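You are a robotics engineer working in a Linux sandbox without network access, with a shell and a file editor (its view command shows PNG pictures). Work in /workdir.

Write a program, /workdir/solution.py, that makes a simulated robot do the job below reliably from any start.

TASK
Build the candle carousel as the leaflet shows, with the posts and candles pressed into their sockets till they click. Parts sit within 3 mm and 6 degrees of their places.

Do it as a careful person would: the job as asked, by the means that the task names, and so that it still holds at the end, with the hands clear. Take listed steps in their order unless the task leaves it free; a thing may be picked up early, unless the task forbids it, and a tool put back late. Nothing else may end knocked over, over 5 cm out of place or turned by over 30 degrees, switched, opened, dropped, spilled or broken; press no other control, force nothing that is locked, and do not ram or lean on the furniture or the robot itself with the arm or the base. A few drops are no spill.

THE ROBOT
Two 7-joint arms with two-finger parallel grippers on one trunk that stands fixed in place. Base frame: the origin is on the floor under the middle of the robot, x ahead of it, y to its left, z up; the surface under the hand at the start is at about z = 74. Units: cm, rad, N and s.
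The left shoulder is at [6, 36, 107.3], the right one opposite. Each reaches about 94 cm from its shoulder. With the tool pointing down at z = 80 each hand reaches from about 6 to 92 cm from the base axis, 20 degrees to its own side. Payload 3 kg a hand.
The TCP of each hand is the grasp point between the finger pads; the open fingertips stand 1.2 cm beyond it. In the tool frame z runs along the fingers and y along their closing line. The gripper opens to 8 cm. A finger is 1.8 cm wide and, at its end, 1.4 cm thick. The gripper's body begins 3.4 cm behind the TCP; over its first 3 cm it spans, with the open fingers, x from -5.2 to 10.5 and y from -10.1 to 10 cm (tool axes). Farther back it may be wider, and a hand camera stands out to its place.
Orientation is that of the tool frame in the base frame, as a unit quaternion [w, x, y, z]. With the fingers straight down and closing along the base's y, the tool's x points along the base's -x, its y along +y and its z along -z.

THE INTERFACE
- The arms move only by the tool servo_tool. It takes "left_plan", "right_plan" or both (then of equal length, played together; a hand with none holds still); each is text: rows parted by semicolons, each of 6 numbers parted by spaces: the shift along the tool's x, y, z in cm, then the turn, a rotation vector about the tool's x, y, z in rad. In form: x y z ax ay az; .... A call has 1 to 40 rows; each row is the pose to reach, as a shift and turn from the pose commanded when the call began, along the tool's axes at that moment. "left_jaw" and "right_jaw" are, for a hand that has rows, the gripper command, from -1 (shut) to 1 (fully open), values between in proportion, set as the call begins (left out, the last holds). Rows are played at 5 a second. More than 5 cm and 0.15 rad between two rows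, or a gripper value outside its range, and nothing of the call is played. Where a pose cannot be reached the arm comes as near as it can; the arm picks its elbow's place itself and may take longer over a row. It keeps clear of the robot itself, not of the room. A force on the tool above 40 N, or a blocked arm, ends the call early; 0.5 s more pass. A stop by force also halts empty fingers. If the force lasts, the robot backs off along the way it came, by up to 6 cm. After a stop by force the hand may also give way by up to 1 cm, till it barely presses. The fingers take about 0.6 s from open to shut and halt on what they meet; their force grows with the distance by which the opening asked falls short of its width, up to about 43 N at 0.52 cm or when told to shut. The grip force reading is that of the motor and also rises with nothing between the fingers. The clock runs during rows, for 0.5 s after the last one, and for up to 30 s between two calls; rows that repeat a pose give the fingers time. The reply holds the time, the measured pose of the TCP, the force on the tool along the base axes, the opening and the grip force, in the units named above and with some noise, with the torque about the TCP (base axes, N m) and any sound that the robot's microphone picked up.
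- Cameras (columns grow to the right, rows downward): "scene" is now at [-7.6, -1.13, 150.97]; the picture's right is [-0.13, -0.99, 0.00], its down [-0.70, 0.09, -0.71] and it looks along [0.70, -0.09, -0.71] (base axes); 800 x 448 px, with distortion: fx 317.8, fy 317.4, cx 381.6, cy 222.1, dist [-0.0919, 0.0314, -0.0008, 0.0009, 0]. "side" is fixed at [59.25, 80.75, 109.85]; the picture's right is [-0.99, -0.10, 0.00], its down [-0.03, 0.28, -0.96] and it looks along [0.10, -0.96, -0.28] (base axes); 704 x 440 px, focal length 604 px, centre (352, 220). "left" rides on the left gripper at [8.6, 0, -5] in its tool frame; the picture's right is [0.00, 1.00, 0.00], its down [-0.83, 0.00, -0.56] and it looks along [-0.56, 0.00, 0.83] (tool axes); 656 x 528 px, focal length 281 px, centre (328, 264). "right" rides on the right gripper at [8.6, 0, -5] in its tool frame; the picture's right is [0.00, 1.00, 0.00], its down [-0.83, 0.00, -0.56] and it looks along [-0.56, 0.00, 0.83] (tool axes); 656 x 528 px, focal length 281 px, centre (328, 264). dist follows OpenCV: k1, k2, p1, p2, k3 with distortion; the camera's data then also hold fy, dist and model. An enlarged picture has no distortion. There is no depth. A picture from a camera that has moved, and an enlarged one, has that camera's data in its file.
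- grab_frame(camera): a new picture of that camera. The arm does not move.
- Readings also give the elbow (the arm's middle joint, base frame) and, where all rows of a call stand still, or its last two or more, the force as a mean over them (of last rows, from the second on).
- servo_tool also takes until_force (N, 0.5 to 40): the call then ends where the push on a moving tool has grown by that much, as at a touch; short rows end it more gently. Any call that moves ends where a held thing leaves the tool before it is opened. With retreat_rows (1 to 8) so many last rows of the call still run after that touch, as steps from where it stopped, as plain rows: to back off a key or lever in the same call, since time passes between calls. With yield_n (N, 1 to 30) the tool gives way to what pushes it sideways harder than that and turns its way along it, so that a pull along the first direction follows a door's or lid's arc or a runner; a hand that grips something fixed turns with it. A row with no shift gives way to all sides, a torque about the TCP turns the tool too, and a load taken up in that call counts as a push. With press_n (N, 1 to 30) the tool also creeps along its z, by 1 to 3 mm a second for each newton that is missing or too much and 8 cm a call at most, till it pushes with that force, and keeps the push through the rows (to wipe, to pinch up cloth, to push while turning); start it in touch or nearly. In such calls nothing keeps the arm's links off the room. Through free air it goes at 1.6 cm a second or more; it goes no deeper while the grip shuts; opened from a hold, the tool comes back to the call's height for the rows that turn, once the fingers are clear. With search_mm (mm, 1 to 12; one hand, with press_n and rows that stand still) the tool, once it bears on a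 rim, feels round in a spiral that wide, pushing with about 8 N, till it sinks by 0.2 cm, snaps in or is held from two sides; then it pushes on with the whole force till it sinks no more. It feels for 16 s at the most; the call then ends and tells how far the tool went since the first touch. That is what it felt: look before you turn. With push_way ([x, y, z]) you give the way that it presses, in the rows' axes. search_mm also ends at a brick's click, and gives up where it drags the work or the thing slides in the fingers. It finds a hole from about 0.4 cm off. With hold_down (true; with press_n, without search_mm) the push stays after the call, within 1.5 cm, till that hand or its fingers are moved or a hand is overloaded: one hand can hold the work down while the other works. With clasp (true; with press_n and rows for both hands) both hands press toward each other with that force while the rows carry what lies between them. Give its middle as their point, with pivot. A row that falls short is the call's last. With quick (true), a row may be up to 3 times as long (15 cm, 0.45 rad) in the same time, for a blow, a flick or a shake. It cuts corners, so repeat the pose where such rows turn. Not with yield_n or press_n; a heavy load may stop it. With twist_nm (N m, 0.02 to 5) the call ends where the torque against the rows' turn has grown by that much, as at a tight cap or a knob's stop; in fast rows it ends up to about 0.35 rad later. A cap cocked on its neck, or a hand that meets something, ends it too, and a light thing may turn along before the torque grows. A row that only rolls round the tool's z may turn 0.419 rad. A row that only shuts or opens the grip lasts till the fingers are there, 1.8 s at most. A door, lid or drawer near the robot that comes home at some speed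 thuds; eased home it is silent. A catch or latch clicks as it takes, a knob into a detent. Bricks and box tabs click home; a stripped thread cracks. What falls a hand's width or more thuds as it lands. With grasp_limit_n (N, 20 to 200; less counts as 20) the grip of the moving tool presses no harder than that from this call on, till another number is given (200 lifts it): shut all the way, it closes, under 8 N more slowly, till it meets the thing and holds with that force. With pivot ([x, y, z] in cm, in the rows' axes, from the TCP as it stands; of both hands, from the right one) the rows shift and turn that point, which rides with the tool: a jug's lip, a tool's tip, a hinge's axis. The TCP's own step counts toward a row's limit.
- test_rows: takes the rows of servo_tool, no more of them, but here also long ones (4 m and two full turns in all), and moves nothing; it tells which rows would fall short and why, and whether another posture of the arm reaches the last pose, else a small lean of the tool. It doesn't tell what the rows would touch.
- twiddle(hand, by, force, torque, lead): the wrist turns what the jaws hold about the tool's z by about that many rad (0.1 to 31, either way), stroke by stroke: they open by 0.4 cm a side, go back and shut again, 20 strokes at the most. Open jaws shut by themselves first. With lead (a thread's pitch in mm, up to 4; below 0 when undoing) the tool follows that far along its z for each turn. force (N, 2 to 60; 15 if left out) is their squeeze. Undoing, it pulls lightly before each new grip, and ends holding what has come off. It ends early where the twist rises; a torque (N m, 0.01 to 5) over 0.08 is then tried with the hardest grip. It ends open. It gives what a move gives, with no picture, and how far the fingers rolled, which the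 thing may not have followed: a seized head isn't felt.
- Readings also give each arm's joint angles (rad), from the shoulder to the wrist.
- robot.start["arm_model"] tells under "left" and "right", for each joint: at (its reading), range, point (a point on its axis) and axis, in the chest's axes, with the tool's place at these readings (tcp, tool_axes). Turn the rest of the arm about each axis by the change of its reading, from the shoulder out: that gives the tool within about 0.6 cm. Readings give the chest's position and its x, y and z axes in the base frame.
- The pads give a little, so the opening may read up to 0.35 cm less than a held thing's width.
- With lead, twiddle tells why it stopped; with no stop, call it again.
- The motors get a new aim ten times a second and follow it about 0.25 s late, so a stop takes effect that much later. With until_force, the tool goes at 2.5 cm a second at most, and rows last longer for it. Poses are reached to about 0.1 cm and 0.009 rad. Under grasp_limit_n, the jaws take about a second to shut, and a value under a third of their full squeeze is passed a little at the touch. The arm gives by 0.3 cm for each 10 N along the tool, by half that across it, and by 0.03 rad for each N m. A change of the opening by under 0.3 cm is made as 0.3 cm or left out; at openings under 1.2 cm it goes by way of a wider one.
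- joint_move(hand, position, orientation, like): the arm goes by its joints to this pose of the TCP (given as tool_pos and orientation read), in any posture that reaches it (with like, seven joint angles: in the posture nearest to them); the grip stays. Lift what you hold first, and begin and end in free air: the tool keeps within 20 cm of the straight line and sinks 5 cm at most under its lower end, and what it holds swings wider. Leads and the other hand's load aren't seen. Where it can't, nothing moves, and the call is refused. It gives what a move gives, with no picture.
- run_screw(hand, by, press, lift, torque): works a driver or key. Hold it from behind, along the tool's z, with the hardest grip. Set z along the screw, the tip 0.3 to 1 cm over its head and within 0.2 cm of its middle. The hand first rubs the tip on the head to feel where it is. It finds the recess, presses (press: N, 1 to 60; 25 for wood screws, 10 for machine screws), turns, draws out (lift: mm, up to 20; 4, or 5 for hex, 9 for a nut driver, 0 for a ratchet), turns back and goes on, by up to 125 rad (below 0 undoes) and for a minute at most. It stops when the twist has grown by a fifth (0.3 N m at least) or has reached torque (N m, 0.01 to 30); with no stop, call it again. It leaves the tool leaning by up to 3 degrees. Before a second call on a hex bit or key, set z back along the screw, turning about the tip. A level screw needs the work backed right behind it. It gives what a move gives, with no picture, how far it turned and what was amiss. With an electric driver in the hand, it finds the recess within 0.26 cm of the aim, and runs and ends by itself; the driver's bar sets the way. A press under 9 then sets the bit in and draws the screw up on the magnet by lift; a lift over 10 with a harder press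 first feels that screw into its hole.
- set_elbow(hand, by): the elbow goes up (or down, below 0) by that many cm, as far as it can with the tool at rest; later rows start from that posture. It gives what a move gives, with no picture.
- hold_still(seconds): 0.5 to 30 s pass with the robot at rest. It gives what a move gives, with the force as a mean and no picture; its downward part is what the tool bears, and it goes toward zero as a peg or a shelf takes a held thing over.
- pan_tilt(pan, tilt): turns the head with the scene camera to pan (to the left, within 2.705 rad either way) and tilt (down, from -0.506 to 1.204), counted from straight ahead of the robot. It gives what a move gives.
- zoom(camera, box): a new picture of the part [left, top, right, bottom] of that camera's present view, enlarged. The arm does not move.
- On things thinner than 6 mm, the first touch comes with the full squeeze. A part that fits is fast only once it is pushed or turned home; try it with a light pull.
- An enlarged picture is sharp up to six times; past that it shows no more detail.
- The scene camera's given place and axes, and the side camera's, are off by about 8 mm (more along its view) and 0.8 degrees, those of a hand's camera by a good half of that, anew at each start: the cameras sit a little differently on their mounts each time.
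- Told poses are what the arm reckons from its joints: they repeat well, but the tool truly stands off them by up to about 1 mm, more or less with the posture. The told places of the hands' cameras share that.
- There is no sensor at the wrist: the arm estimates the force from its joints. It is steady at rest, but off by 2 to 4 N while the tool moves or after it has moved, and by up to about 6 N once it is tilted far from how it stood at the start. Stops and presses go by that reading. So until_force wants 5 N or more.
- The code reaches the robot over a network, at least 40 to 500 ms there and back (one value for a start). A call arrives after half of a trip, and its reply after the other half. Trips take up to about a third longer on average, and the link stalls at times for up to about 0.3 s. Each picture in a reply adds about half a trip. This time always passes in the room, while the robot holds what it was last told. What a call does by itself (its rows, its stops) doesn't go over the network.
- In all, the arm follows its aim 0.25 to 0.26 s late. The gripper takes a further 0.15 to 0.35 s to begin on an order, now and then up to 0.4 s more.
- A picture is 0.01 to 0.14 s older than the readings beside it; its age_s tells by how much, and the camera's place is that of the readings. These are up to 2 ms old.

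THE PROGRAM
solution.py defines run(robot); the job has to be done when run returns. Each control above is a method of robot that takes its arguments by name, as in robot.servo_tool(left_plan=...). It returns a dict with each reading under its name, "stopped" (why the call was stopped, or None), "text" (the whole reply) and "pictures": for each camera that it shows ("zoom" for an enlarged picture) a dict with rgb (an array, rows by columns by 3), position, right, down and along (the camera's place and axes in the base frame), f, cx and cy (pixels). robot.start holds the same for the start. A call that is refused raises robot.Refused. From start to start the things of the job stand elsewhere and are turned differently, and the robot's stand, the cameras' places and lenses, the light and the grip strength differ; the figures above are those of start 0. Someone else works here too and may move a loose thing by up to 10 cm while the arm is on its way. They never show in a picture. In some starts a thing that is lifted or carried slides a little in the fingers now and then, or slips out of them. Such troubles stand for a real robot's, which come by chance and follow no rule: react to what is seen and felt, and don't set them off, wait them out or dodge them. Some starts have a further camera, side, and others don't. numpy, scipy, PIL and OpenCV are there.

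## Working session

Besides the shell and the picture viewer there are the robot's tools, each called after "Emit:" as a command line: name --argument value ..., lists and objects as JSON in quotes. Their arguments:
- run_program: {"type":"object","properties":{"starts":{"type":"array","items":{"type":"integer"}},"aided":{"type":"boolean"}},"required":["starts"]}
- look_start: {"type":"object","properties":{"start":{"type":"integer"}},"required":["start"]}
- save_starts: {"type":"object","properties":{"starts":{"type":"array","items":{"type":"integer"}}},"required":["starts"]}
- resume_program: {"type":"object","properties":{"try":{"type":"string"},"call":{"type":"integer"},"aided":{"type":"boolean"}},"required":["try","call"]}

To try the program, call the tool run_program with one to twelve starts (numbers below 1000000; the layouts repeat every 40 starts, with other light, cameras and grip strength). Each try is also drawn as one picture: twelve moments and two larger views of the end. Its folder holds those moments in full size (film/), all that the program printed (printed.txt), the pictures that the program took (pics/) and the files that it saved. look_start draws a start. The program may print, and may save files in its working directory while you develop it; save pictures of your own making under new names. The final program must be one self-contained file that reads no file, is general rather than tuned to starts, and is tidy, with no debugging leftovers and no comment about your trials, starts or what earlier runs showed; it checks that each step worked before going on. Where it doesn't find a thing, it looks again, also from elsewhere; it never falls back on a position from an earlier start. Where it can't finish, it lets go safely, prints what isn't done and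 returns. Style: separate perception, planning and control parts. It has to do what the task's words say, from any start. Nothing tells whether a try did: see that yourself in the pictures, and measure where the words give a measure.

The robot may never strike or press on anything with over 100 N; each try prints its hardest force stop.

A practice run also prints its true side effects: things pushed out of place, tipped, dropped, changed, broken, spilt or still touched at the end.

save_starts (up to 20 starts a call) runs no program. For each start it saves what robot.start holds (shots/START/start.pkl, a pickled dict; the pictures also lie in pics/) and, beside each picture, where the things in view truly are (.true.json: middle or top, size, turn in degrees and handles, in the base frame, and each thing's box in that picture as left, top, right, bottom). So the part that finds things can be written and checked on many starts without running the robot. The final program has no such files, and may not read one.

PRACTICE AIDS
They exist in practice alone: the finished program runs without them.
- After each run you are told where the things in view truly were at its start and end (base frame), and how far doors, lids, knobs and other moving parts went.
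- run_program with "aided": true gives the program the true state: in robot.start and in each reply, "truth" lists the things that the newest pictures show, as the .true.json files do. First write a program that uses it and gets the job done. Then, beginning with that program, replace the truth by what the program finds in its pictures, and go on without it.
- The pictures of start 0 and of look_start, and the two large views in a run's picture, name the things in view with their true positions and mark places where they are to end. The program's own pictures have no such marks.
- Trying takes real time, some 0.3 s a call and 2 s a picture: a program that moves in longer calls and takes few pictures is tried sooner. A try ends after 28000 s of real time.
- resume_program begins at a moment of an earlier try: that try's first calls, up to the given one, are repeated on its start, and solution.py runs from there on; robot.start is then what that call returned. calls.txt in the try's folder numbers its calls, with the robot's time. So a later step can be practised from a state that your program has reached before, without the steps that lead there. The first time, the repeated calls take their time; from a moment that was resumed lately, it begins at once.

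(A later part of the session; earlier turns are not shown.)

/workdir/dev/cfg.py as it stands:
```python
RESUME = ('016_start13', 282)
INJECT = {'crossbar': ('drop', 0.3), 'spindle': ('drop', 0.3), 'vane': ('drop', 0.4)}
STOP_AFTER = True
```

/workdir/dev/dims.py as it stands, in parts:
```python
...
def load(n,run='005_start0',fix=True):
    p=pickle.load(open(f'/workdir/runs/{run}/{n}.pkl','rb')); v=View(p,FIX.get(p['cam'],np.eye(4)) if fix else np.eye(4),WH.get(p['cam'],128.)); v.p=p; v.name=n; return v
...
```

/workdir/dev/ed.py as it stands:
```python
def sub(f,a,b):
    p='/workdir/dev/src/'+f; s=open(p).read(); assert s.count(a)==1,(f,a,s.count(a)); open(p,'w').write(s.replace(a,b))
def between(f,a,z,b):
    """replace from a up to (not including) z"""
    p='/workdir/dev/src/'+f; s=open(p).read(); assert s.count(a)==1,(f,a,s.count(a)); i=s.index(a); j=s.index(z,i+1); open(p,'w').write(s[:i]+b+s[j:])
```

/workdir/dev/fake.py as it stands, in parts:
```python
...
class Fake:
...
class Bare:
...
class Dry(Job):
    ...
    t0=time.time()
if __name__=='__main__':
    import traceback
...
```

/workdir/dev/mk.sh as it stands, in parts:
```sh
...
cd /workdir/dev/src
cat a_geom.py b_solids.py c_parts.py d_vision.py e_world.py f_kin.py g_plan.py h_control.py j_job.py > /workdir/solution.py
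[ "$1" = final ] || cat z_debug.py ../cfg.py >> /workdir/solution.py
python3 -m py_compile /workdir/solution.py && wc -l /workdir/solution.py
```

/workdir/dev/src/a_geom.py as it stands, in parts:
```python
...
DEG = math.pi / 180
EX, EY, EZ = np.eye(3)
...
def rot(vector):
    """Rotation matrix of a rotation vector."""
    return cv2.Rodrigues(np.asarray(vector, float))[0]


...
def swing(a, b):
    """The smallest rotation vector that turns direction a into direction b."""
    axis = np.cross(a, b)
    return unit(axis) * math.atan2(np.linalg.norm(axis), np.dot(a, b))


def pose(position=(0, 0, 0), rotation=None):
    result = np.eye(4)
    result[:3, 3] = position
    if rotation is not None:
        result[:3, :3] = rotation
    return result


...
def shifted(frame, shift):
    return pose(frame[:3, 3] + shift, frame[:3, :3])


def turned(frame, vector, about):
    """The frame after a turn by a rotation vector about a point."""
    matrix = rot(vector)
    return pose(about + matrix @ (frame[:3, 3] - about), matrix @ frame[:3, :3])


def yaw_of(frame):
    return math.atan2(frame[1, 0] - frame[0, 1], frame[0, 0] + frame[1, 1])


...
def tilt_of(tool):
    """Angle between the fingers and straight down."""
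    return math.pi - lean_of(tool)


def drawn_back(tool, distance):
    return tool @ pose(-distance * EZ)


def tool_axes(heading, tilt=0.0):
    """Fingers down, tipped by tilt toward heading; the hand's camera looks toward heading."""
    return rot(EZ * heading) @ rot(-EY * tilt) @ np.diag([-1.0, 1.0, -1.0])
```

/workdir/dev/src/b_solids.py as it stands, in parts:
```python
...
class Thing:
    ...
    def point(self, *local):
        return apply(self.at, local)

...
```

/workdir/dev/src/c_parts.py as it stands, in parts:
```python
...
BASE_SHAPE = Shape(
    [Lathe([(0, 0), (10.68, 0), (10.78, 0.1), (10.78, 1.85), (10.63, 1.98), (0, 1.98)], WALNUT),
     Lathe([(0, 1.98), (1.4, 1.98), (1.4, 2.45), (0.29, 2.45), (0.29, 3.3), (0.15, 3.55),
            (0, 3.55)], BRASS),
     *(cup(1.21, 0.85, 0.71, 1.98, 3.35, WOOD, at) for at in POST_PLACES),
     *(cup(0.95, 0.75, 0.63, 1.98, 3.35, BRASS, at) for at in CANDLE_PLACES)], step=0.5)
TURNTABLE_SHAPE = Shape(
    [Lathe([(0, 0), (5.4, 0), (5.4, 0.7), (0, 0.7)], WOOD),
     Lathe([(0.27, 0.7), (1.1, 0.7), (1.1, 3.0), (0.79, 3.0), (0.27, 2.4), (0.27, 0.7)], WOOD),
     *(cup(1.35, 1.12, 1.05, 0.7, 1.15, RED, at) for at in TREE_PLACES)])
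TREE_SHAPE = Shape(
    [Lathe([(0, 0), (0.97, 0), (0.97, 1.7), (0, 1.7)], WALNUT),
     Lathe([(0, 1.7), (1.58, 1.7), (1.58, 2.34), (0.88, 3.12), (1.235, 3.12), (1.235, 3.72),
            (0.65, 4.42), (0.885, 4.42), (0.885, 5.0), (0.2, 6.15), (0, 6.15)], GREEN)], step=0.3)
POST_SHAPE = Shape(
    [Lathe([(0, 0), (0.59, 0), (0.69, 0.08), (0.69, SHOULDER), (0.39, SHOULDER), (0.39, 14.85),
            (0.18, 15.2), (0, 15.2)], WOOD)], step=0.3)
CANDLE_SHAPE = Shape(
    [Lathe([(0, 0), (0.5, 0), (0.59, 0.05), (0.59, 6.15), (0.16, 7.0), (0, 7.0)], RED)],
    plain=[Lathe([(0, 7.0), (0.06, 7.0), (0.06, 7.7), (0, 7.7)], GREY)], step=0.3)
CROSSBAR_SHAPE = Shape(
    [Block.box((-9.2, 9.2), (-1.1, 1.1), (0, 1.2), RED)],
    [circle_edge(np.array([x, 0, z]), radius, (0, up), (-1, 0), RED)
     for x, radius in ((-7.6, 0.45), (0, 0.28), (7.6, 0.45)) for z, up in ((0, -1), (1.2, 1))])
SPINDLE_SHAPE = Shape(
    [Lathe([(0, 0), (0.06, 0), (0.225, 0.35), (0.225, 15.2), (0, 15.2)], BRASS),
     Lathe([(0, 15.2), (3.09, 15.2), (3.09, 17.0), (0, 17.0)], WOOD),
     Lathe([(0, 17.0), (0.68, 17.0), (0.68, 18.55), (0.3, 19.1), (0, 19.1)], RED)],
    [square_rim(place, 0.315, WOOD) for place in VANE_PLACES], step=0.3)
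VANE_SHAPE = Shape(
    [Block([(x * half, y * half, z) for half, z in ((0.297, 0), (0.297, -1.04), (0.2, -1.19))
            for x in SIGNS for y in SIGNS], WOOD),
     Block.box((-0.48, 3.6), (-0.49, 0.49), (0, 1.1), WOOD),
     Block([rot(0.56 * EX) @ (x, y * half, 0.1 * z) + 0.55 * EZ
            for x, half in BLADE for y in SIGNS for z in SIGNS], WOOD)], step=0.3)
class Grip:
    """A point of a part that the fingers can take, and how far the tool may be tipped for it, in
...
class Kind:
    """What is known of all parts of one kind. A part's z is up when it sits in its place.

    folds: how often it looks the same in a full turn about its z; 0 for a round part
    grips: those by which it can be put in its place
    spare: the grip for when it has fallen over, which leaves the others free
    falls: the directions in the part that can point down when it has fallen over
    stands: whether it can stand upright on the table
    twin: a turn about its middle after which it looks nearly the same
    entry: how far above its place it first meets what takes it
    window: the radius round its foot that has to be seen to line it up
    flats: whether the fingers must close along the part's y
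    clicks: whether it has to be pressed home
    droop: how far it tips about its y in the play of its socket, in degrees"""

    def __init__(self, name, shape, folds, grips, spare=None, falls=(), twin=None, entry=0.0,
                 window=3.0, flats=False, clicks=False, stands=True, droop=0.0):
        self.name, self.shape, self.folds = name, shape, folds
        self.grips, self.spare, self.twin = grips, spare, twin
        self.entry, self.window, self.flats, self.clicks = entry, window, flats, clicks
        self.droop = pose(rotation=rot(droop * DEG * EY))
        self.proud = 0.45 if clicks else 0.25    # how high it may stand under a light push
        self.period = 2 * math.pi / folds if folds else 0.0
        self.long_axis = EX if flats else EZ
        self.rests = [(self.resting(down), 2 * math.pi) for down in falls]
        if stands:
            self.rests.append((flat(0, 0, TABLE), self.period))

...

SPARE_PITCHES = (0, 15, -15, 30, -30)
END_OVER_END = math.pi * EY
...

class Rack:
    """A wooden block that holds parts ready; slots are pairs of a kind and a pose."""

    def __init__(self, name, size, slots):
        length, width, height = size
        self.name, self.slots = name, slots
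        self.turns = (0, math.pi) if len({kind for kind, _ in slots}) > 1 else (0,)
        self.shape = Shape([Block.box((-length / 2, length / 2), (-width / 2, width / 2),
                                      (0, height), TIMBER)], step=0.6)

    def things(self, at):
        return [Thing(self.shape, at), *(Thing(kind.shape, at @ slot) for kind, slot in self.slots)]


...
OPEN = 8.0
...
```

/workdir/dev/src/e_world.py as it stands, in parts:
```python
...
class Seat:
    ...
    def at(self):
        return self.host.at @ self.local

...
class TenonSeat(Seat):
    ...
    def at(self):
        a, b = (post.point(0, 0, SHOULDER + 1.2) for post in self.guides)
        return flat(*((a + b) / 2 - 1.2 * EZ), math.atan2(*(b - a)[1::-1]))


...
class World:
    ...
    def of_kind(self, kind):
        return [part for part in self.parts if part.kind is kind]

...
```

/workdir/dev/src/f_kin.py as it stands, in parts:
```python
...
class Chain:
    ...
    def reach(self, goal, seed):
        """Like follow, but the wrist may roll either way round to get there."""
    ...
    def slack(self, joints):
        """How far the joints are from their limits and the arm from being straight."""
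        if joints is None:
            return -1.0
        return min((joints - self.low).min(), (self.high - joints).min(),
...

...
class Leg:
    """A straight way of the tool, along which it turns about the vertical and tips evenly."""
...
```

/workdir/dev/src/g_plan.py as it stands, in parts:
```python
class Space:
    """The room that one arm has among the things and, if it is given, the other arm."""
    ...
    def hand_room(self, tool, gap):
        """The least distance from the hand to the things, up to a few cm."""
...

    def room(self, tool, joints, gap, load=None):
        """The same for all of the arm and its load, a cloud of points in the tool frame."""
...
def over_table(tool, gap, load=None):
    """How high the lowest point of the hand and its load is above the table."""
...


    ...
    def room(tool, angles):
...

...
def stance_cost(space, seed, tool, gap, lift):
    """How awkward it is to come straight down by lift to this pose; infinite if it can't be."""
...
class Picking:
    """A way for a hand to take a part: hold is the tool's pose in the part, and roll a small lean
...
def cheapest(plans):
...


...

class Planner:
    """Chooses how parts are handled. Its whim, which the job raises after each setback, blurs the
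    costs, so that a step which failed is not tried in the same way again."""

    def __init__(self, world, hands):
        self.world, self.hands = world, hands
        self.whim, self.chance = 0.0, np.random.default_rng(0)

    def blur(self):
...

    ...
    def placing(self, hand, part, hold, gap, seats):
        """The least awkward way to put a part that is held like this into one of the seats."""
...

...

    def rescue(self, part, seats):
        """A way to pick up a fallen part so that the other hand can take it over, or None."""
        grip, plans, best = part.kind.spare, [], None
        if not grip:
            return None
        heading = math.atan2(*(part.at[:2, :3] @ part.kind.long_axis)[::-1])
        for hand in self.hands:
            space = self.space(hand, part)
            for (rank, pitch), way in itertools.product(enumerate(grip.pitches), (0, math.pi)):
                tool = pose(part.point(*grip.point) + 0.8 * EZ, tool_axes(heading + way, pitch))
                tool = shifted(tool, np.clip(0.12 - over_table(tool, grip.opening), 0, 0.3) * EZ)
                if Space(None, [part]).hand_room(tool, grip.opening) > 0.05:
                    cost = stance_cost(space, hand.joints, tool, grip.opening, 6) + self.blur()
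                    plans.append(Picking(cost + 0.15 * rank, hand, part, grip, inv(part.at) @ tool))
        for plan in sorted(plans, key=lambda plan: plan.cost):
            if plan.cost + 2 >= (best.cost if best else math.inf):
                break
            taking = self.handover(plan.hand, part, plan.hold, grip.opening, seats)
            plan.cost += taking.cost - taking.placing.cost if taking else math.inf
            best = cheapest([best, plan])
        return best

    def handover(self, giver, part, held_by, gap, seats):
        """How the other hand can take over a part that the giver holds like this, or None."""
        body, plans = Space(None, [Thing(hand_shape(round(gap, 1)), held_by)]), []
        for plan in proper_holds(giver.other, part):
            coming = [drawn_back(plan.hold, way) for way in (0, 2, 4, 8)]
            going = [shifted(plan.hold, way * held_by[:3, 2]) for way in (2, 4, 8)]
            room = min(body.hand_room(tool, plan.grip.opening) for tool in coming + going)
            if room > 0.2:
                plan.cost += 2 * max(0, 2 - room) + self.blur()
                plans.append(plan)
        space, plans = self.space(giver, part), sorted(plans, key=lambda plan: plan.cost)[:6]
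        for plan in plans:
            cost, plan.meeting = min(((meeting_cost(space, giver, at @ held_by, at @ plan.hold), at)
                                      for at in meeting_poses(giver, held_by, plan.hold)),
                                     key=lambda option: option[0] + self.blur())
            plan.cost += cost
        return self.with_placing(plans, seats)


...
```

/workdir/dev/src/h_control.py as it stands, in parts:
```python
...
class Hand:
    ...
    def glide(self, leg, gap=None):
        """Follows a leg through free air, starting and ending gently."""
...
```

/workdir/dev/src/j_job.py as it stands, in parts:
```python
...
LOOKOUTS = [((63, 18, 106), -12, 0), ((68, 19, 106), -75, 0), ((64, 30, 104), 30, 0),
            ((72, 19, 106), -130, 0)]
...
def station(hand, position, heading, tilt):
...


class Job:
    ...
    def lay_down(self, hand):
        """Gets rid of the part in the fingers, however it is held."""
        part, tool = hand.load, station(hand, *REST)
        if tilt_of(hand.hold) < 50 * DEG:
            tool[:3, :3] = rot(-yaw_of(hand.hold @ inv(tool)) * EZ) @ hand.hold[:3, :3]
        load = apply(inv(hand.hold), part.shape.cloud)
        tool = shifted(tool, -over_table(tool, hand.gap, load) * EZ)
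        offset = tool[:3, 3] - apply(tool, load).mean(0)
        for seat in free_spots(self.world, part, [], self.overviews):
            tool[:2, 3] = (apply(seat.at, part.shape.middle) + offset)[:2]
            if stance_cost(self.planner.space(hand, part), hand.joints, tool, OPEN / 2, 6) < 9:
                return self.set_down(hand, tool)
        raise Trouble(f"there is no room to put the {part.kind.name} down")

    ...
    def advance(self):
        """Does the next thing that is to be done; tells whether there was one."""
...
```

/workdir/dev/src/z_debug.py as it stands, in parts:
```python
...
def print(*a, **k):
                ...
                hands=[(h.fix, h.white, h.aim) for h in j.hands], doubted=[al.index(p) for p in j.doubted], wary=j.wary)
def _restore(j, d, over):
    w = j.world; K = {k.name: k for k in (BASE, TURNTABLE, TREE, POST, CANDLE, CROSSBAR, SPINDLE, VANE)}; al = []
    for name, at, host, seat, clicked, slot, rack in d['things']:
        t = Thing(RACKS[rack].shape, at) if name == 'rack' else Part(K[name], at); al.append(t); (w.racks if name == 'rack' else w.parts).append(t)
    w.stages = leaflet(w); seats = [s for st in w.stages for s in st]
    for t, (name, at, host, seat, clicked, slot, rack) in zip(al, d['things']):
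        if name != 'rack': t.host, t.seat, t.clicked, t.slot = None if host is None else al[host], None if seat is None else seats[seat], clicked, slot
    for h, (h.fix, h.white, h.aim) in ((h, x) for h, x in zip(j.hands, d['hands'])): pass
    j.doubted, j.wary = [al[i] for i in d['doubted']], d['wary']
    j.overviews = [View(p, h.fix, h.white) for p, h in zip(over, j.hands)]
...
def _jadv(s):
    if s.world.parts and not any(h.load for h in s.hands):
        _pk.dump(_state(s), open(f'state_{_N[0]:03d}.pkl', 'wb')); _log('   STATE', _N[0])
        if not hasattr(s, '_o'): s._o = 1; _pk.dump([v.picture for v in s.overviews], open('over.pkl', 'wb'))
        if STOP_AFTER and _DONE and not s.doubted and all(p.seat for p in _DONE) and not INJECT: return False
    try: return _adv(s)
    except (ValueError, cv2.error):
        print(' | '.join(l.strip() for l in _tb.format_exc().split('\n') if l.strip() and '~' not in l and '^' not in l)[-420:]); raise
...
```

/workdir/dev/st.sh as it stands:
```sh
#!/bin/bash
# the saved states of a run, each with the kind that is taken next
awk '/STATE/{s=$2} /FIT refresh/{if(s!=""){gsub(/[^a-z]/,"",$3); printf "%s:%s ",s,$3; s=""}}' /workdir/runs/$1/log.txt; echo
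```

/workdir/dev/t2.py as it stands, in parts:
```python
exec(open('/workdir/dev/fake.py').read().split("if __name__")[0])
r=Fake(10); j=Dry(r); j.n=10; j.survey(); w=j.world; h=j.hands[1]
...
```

```bash
cd /workdir/dev; python3 - <<'E'
from ed import *
sub('c_parts.py','''    spare: the grip for when it has fallen over, which leaves the others free
''','''    spares: those for when it has fallen over; the first leaves the other hand the most room
''')
sub('c_parts.py','spare=None, falls=()','spares=(), falls=()')
sub('c_parts.py','self.grips, self.spare, self.twin = grips, spare, twin','self.grips, self.spares, self.twin = grips, spares, twin')
between('c_parts.py','SPARE_PITCHES = ','class Rack:','''def spare_grips(points, width, give=0.4):
    return [Grip(point, width, (0, 15, -15, 30, -30, 45, -45), give) for point in points]


END_OVER_END = math.pi * EY

BASE = Kind("base", BASE_SHAPE, 2, [Grip((7.6, 0, 3.5), 2.4)])
TURNTABLE = Kind("turntable", TURNTABLE_SHAPE, 2, [Grip((0, 0, 2.6), 2.2, (0, 12))],
                 entry=1.15, window=9.5)
TREE = Kind("tree", TREE_SHAPE, 0,
            [Grip((0, 0, 4.1), 2.47, (0, 10, 20, 30)), Grip((0, 0, 5.5), 1.77, (0, 10, 20))],
            spare_grips([0.55 * EZ], 1.94) + spare_grips([2.0 * EZ], 3.16), [(1, 0, 0.26)],
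            entry=0.45, window=4.0)
POST = Kind("post", POST_SHAPE, 0, [Grip((0, 0, 12.4), 1.38, (25, 32, 15, 0))],
            spare_grips(np.outer((5.5, 2, 8.5, 12), EZ), 1.38), [EX], END_OVER_END,
            entry=1.35, clicks=True)
CANDLE = Kind("candle", CANDLE_SHAPE, 0, [Grip((0, 0, 4.9), 1.18, (12, 20, 0))],
              spare_grips(np.outer((1.4, 0.5, 3, 5.3), EZ), 1.18), [EX], END_OVER_END,
              entry=1.35, clicks=True)
CROSSBAR = Kind("crossbar", CROSSBAR_SHAPE, 2, [Grip((0, 0, 1.45), 2.2, (0, 10))],
                spare_grips([(x, 0, 0.6) for x in (4.5, -4.5, 0)], 2.3, 1.5), [EY],
                math.pi / 2 * EX, entry=1.7, window=9.0, flats=True)
SPINDLE = Kind("spindle", SPINDLE_SHAPE, 6, [Grip((0, 0, 18.55), 1.36, (28, 33, 15, 0))],
               spare_grips(np.outer((12, 9, 6, 3), EZ), 0.45, 0.35), [EX, (1, 0, -0.195)],
               entry=13.1, stands=False)
VANE = Kind("vane", VANE_SHAPE, 1, [Grip((1.7, 0, 1.58), 0.98, (0, 10, -10, 30, -30))],
            spare_grips([(-0.2, 0, 0.55), (1.7, 0, 0.55)], 1.9, 1.3),
            [(0, -0.4, 0.9), (0.15, 0.57, -0.81), (-0.11, 0.97, -0.21)], math.pi * EX,
            entry=1.2, window=3.8, flats=True, stands=False, droop=3.5)


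''')
between('g_plan.py','    def rescue(self','    def handover(self','''    def rescue(self, part, seats):
        """A way to pick up a fallen part, if possible so that the other hand can take it over."""
        plans, best = [], None
        for hand in self.hands:
            space = self.space(hand, part)
            for plan in spare_holds(hand, part):
                plan.cost += stance_cost(space, hand.joints, plan.tool, plan.grip.opening, 6)
                plan.cost += self.blur()
                plans.append(plan)
        for plan in sorted(plans, key=lambda plan: plan.cost)[:10]:
            if plan.cost + 2 >= (best.cost if best else math.inf):
                break
            taking = self.handover(plan.hand, part, plan.hold, plan.grip.opening, seats)
            plan.cost += taking.cost - taking.placing.cost if taking else 20
            best = cheapest([best, plan])
        return best

''')
sub('g_plan.py','''class Planner:''','''def spare_holds(hand, part):
    """The ways for a hand to take a part across its length as it lies."""
    heading = math.atan2(*(part.at[:2, :3] @ part.kind.long_axis)[::-1])
    itself = Space(None, [part])
    for order, grip in enumerate(part.kind.spares):
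        for (rank, pitch), way in itertools.product(enumerate(grip.pitches), (0, math.pi)):
            tool = drawn_back(pose(part.point(*grip.point), tool_axes(heading + way, pitch)), 0.7)
            tool = shifted(tool, np.clip(0.12 - over_table(tool, grip.opening), 0, 0.4) * EZ)
            if itself.hand_room(tool, grip.opening) > 0.05:
                yield Picking(0.6 * order + 0.15 * rank, hand, part, grip, inv(part.at) @ tool)


class Planner:''')
sub('j_job.py','''        if tilt_of(hand.hold) < 50 * DEG:
            tool[:3, :3] = rot(-yaw_of(hand.hold @ inv(tool)) * EZ) @ hand.hold[:3, :3]
''','''        upright = tilt_of(hand.hold) < 40 * DEG
        axis = (tool @ inv(hand.hold))[:3, :3] @ (EZ if upright else part.kind.long_axis)
        tool = turned(tool, swing(axis, EZ if upright else axis * (1, 1, 0)), tool[:3, 3])
''')
sub('z_debug.py',"if STOP_AFTER and _DONE","if STOP_AFTER and s.setbacks > 4: return False\n        if STOP_AFTER and _DONE")
E
cd ..; dev/st.sh 018_start13; grep STATE runs/018_start13/log.txt | tr '\n' ' '; cat > dev/t3.py <<'E'
"""Plans the next fetch from a saved state, with the kinematic stand-in."""
exec(open('/workdir/dev/fake.py').read().split("if __name__")[0])
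src=open('/workdir/dev/src/z_debug.py').read(); exec(src[src.index('def _restore'):src.index('_adv = ')])
def resume(run,n):
    r=Fake(13); j=Dry(r); _restore(j,pickle.load(open(f'/workdir/runs/{run}/state_{n:03d}.pkl','rb')),[]); j.overviews=[Bare()]; j.worst=(0,''); j.doubted=[]; j.wary=False
    for h in j.hands: h.aim=h.tool; h.glide(Leg(h.tool,station(h,*LOOKOUTS[0])),OPEN)
    return j
if __name__=='__main__':
    VERB=True; j=resume(sys.argv[1],int(sys.argv[2]))
    for i in range(int(sys.argv[3])): j.advance()
E
python3 dev/t3.py 018_start13 357 3
```

```text
282:crossbar 314:crossbar 337:spindle 
   STATE 282    STATE 295    STATE 314    STATE 337    STATE 350    STATE 357    STATE 357    STATE 361    STATE 361    STATE 365    STATE 365    STATE 369    STATE 369    STATE 373    STATE 373    STATE 377    STATE 377    STATE 381    STATE 381    STATE 385 Traceback (most recent call last):
  File "/workdir/dev/t3.py", line 10, in <module>
    for i in range(int(sys.argv[3])): j.advance()
                                      ~~~~~~~~~^^
  File "j_job.py", line 467, in advance
  File "j_job.py", line 348, in fetch
Trouble: neither hand can take the spindle to its place
```

```bash
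cd /workdir/dev; cat > t2.py <<'E'
exec(open('/workdir/dev/t3.py').read().split("if __name__=='__main__':\n    VERB=True")[0])
j=resume('018_start13',357); part=j.world.of_kind(SPINDLE)[0]
for h in j.hands:
    sp=j.planner.space(h,part)
    for p in spare_holds(h,part):
        t=p.tool; q=h.chain.reach(t,h.joints)
        if q is not None: print(h.side,p.grip.point[2],t[:3,3],t[:3,2],'slack %.2f room %.2f %.2f'%(h.chain.slack(q),sp.hand_room(t,2),sp.room(t,q,2)),q)
E
python3 t2.py
```

```text
left 6.0 [82.63 -1.6  77.84] [ 0.5   0.07 -0.87] slack 0.39 room -1.94 -1.94 [ 0.52  1.3  -0.06  0.86 -0.44  0.6   0.97]
left 6.0 [82.63 -1.6  77.84] [ 0.5   0.07 -0.87] slack 0.39 room -1.94 -1.94 [ 0.52  1.3  -0.06  0.86 -0.44  0.6  -2.18]
left 6.0 [82.48 -1.62 78.13] [ 0.7   0.09 -0.71] slack 0.46 room -4.27 -4.27 [ 0.68  1.27 -0.36  1.04 -0.64  0.33  1.35]
left 6.0 [82.48 -1.62 77.73] [ 0.7   0.09 -0.71] slack 0.45 room -4.41 -4.41 [ 0.68  1.28 -0.36  1.03 -0.63  0.33 -1.79]
left 3.0 [79.82 -1.97 77.91] [ 0.26  0.03 -0.97] slack 0.32 room -1.22 -1.22 [ 0.47  1.29  0.06  0.79 -0.27  0.86  0.77]
left 3.0 [79.82 -1.97 77.91] [ 0.26  0.03 -0.97] slack 0.32 room -1.22 -1.22 [ 0.47  1.29  0.06  0.79 -0.27  0.86 -2.37]
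left 3.0 [79.65 -1.99 77.84] [ 0.5   0.07 -0.87] slack 0.56 room -3.29 -3.29 [ 0.55  1.17 -0.09  1.1  -0.5   0.5   1.07]
left 3.0 [79.65 -1.99 77.84] [ 0.5   0.07 -0.87] slack 0.56 room -3.29 -3.29 [ 0.55  1.17 -0.09  1.1  -0.5   0.5  -2.08]
left 3.0 [79.51 -2.01 78.13] [ 0.7   0.09 -0.71] slack 0.55 room -4.70 -4.70 [ 0.76  1.18 -0.41  1.22 -0.7   0.27  1.47]
left 3.0 [79.51 -2.01 77.73] [ 0.7   0.09 -0.71] slack 0.53 room -4.68 -4.68 [ 0.76  1.19 -0.42  1.21 -0.7   0.27 -1.67]
right 9.0 [85.6  -1.2  77.84] [ 0.5   0.07 -0.87] slack 0.32 room 0.16 -3.94 [ 0.42  1.36 -0.    0.79 -0.29  0.51 -2.63]
right 6.0 [82.79 -1.57 77.91] [ 0.26  0.03 -0.97] slack 0.23 room 0.38 -1.07 [ 0.39  1.35  0.09  0.7  -0.22  0.85  0.39]
right 6.0 [82.79 -1.57 77.91] [ 0.26  0.03 -0.97] slack 0.23 room 1.68 -1.07 [ 0.39  1.35  0.09  0.7  -0.22  0.85 -2.75]
right 6.0 [82.63 -1.6  77.84] [ 0.5   0.07 -0.87] slack 0.54 room -1.94 -2.77 [ 0.45  1.19 -0.04  1.11 -0.34  0.36  0.59]
right 6.0 [82.63 -1.6  77.84] [ 0.5   0.07 -0.87] slack 0.54 room -1.94 -2.76 [ 0.45  1.19 -0.04  1.11 -0.34  0.36 -2.55]
right 6.0 [82.48 -1.62 78.13] [ 0.7   0.09 -0.71] slack 0.51 room -4.27 -4.27 [ 0.65  1.22 -0.39  1.24 -0.35 -0.01  0.87]
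right 6.0 [82.48 -1.62 77.73] [ 0.7   0.09 -0.71] slack 0.50 room -4.41 -4.41 [ 0.65  1.23 -0.39  1.23 -0.34 -0.01 -2.27]
right 3.0 [79.82 -1.97 77.91] [ 0.26  0.03 -0.97] slack 0.58 room -1.22 -1.22 [ 0.39  1.15  0.09  1.08 -0.24  0.68  0.45]
right 3.0 [79.82 -1.97 77.91] [ 0.26  0.03 -0.97] slack 0.58 room -1.22 -1.22 [ 0.39  1.15  0.09  1.08 -0.24  0.68 -2.69]
right 3.0 [79.65 -1.99 77.84] [ 0.5   0.07 -0.87] slack 0.65 room -3.29 -3.29 [ 0.48  1.08 -0.08  1.32 -0.37  0.26  0.66]
right 3.0 [79.65 -1.99 77.84] [ 0.5   0.07 -0.87] slack 0.65 room -3.29 -3.29 [ 0.48  1.08 -0.08  1.32 -0.37  0.26 -2.48]
right 3.0 [79.51 -2.01 78.13] [ 0.7   0.09 -0.71] slack 0.48 room -4.70 -4.70 [ 0.75  1.16 -0.47  1.42 -0.33 -0.1   0.92]
right 3.0 [79.51 -2.01 77.73] [ 0.7   0.09 -0.71] slack 0.48 room -4.68 -4.68 [ 0.75  1.17 -0.47  1.41 -0.32 -0.1  -2.23]
```

```bash
cd /workdir; ls; ls dev dev/src; wc -l dev/src/*; cat dev/mk.sh dev/cfg.sh; ls tries 2>/dev/null | tail -20
```

```text
__pycache__
dev
pics
runs
shots
solution.py
start0
view
dev:
br.sh
cfg.py
cfg.sh
col.py
d1.py
d2.py
d3.py
d4.py
d5.py
d6.py
dims.py
e1.py
e2.py
e3.py
e4.py
ed.py
fake.py
fix0.pkl
lg.sh
lib0.py
lib1.py
m.py
mk.sh
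mont.py
off.py
sol_013.py
src
src_014
st.sh
sum.py
t1.py
t2.py
t3.py

dev/src:
a_geom.py
b_solids.py
c_parts.py
d_vision.py
e_world.py
f_kin.py
g_plan.py
h_control.py
j_job.py
z_debug.py
   100 dev/src/a_geom.py
   218 dev/src/b_solids.py
   203 dev/src/c_parts.py
   381 dev/src/d_vision.py
   368 dev/src/e_world.py
    94 dev/src/f_kin.py
   397 dev/src/g_plan.py
   196 dev/src/h_control.py
   507 dev/src/j_job.py
   145 dev/src/z_debug.py
  2609 total
#!/bin/bash
cd /workdir/dev/src
cat a_geom.py b_solids.py c_parts.py d_vision.py e_world.py f_kin.py g_plan.py h_control.py j_job.py > /workdir/solution.py
[ "$1" = final ] || cat z_debug.py ../cfg.py >> /workdir/solution.py
python3 -m py_compile /workdir/solution.py && wc -l /workdir/solution.py
#!/bin/bash
# cfg.sh run call "inject dict" : build for a resumed try;  cfg.sh - - "inject" : a whole try
if [ "$1" = - ]; then R=None; S=False; else R="('$1', $2)"; S=${4:-True}; fi
printf "RESUME = $R\nINJECT = ${3:-{\}}\nSTOP_AFTER = $S\n" > /workdir/dev/cfg.py; /workdir/dev/mk.sh
```

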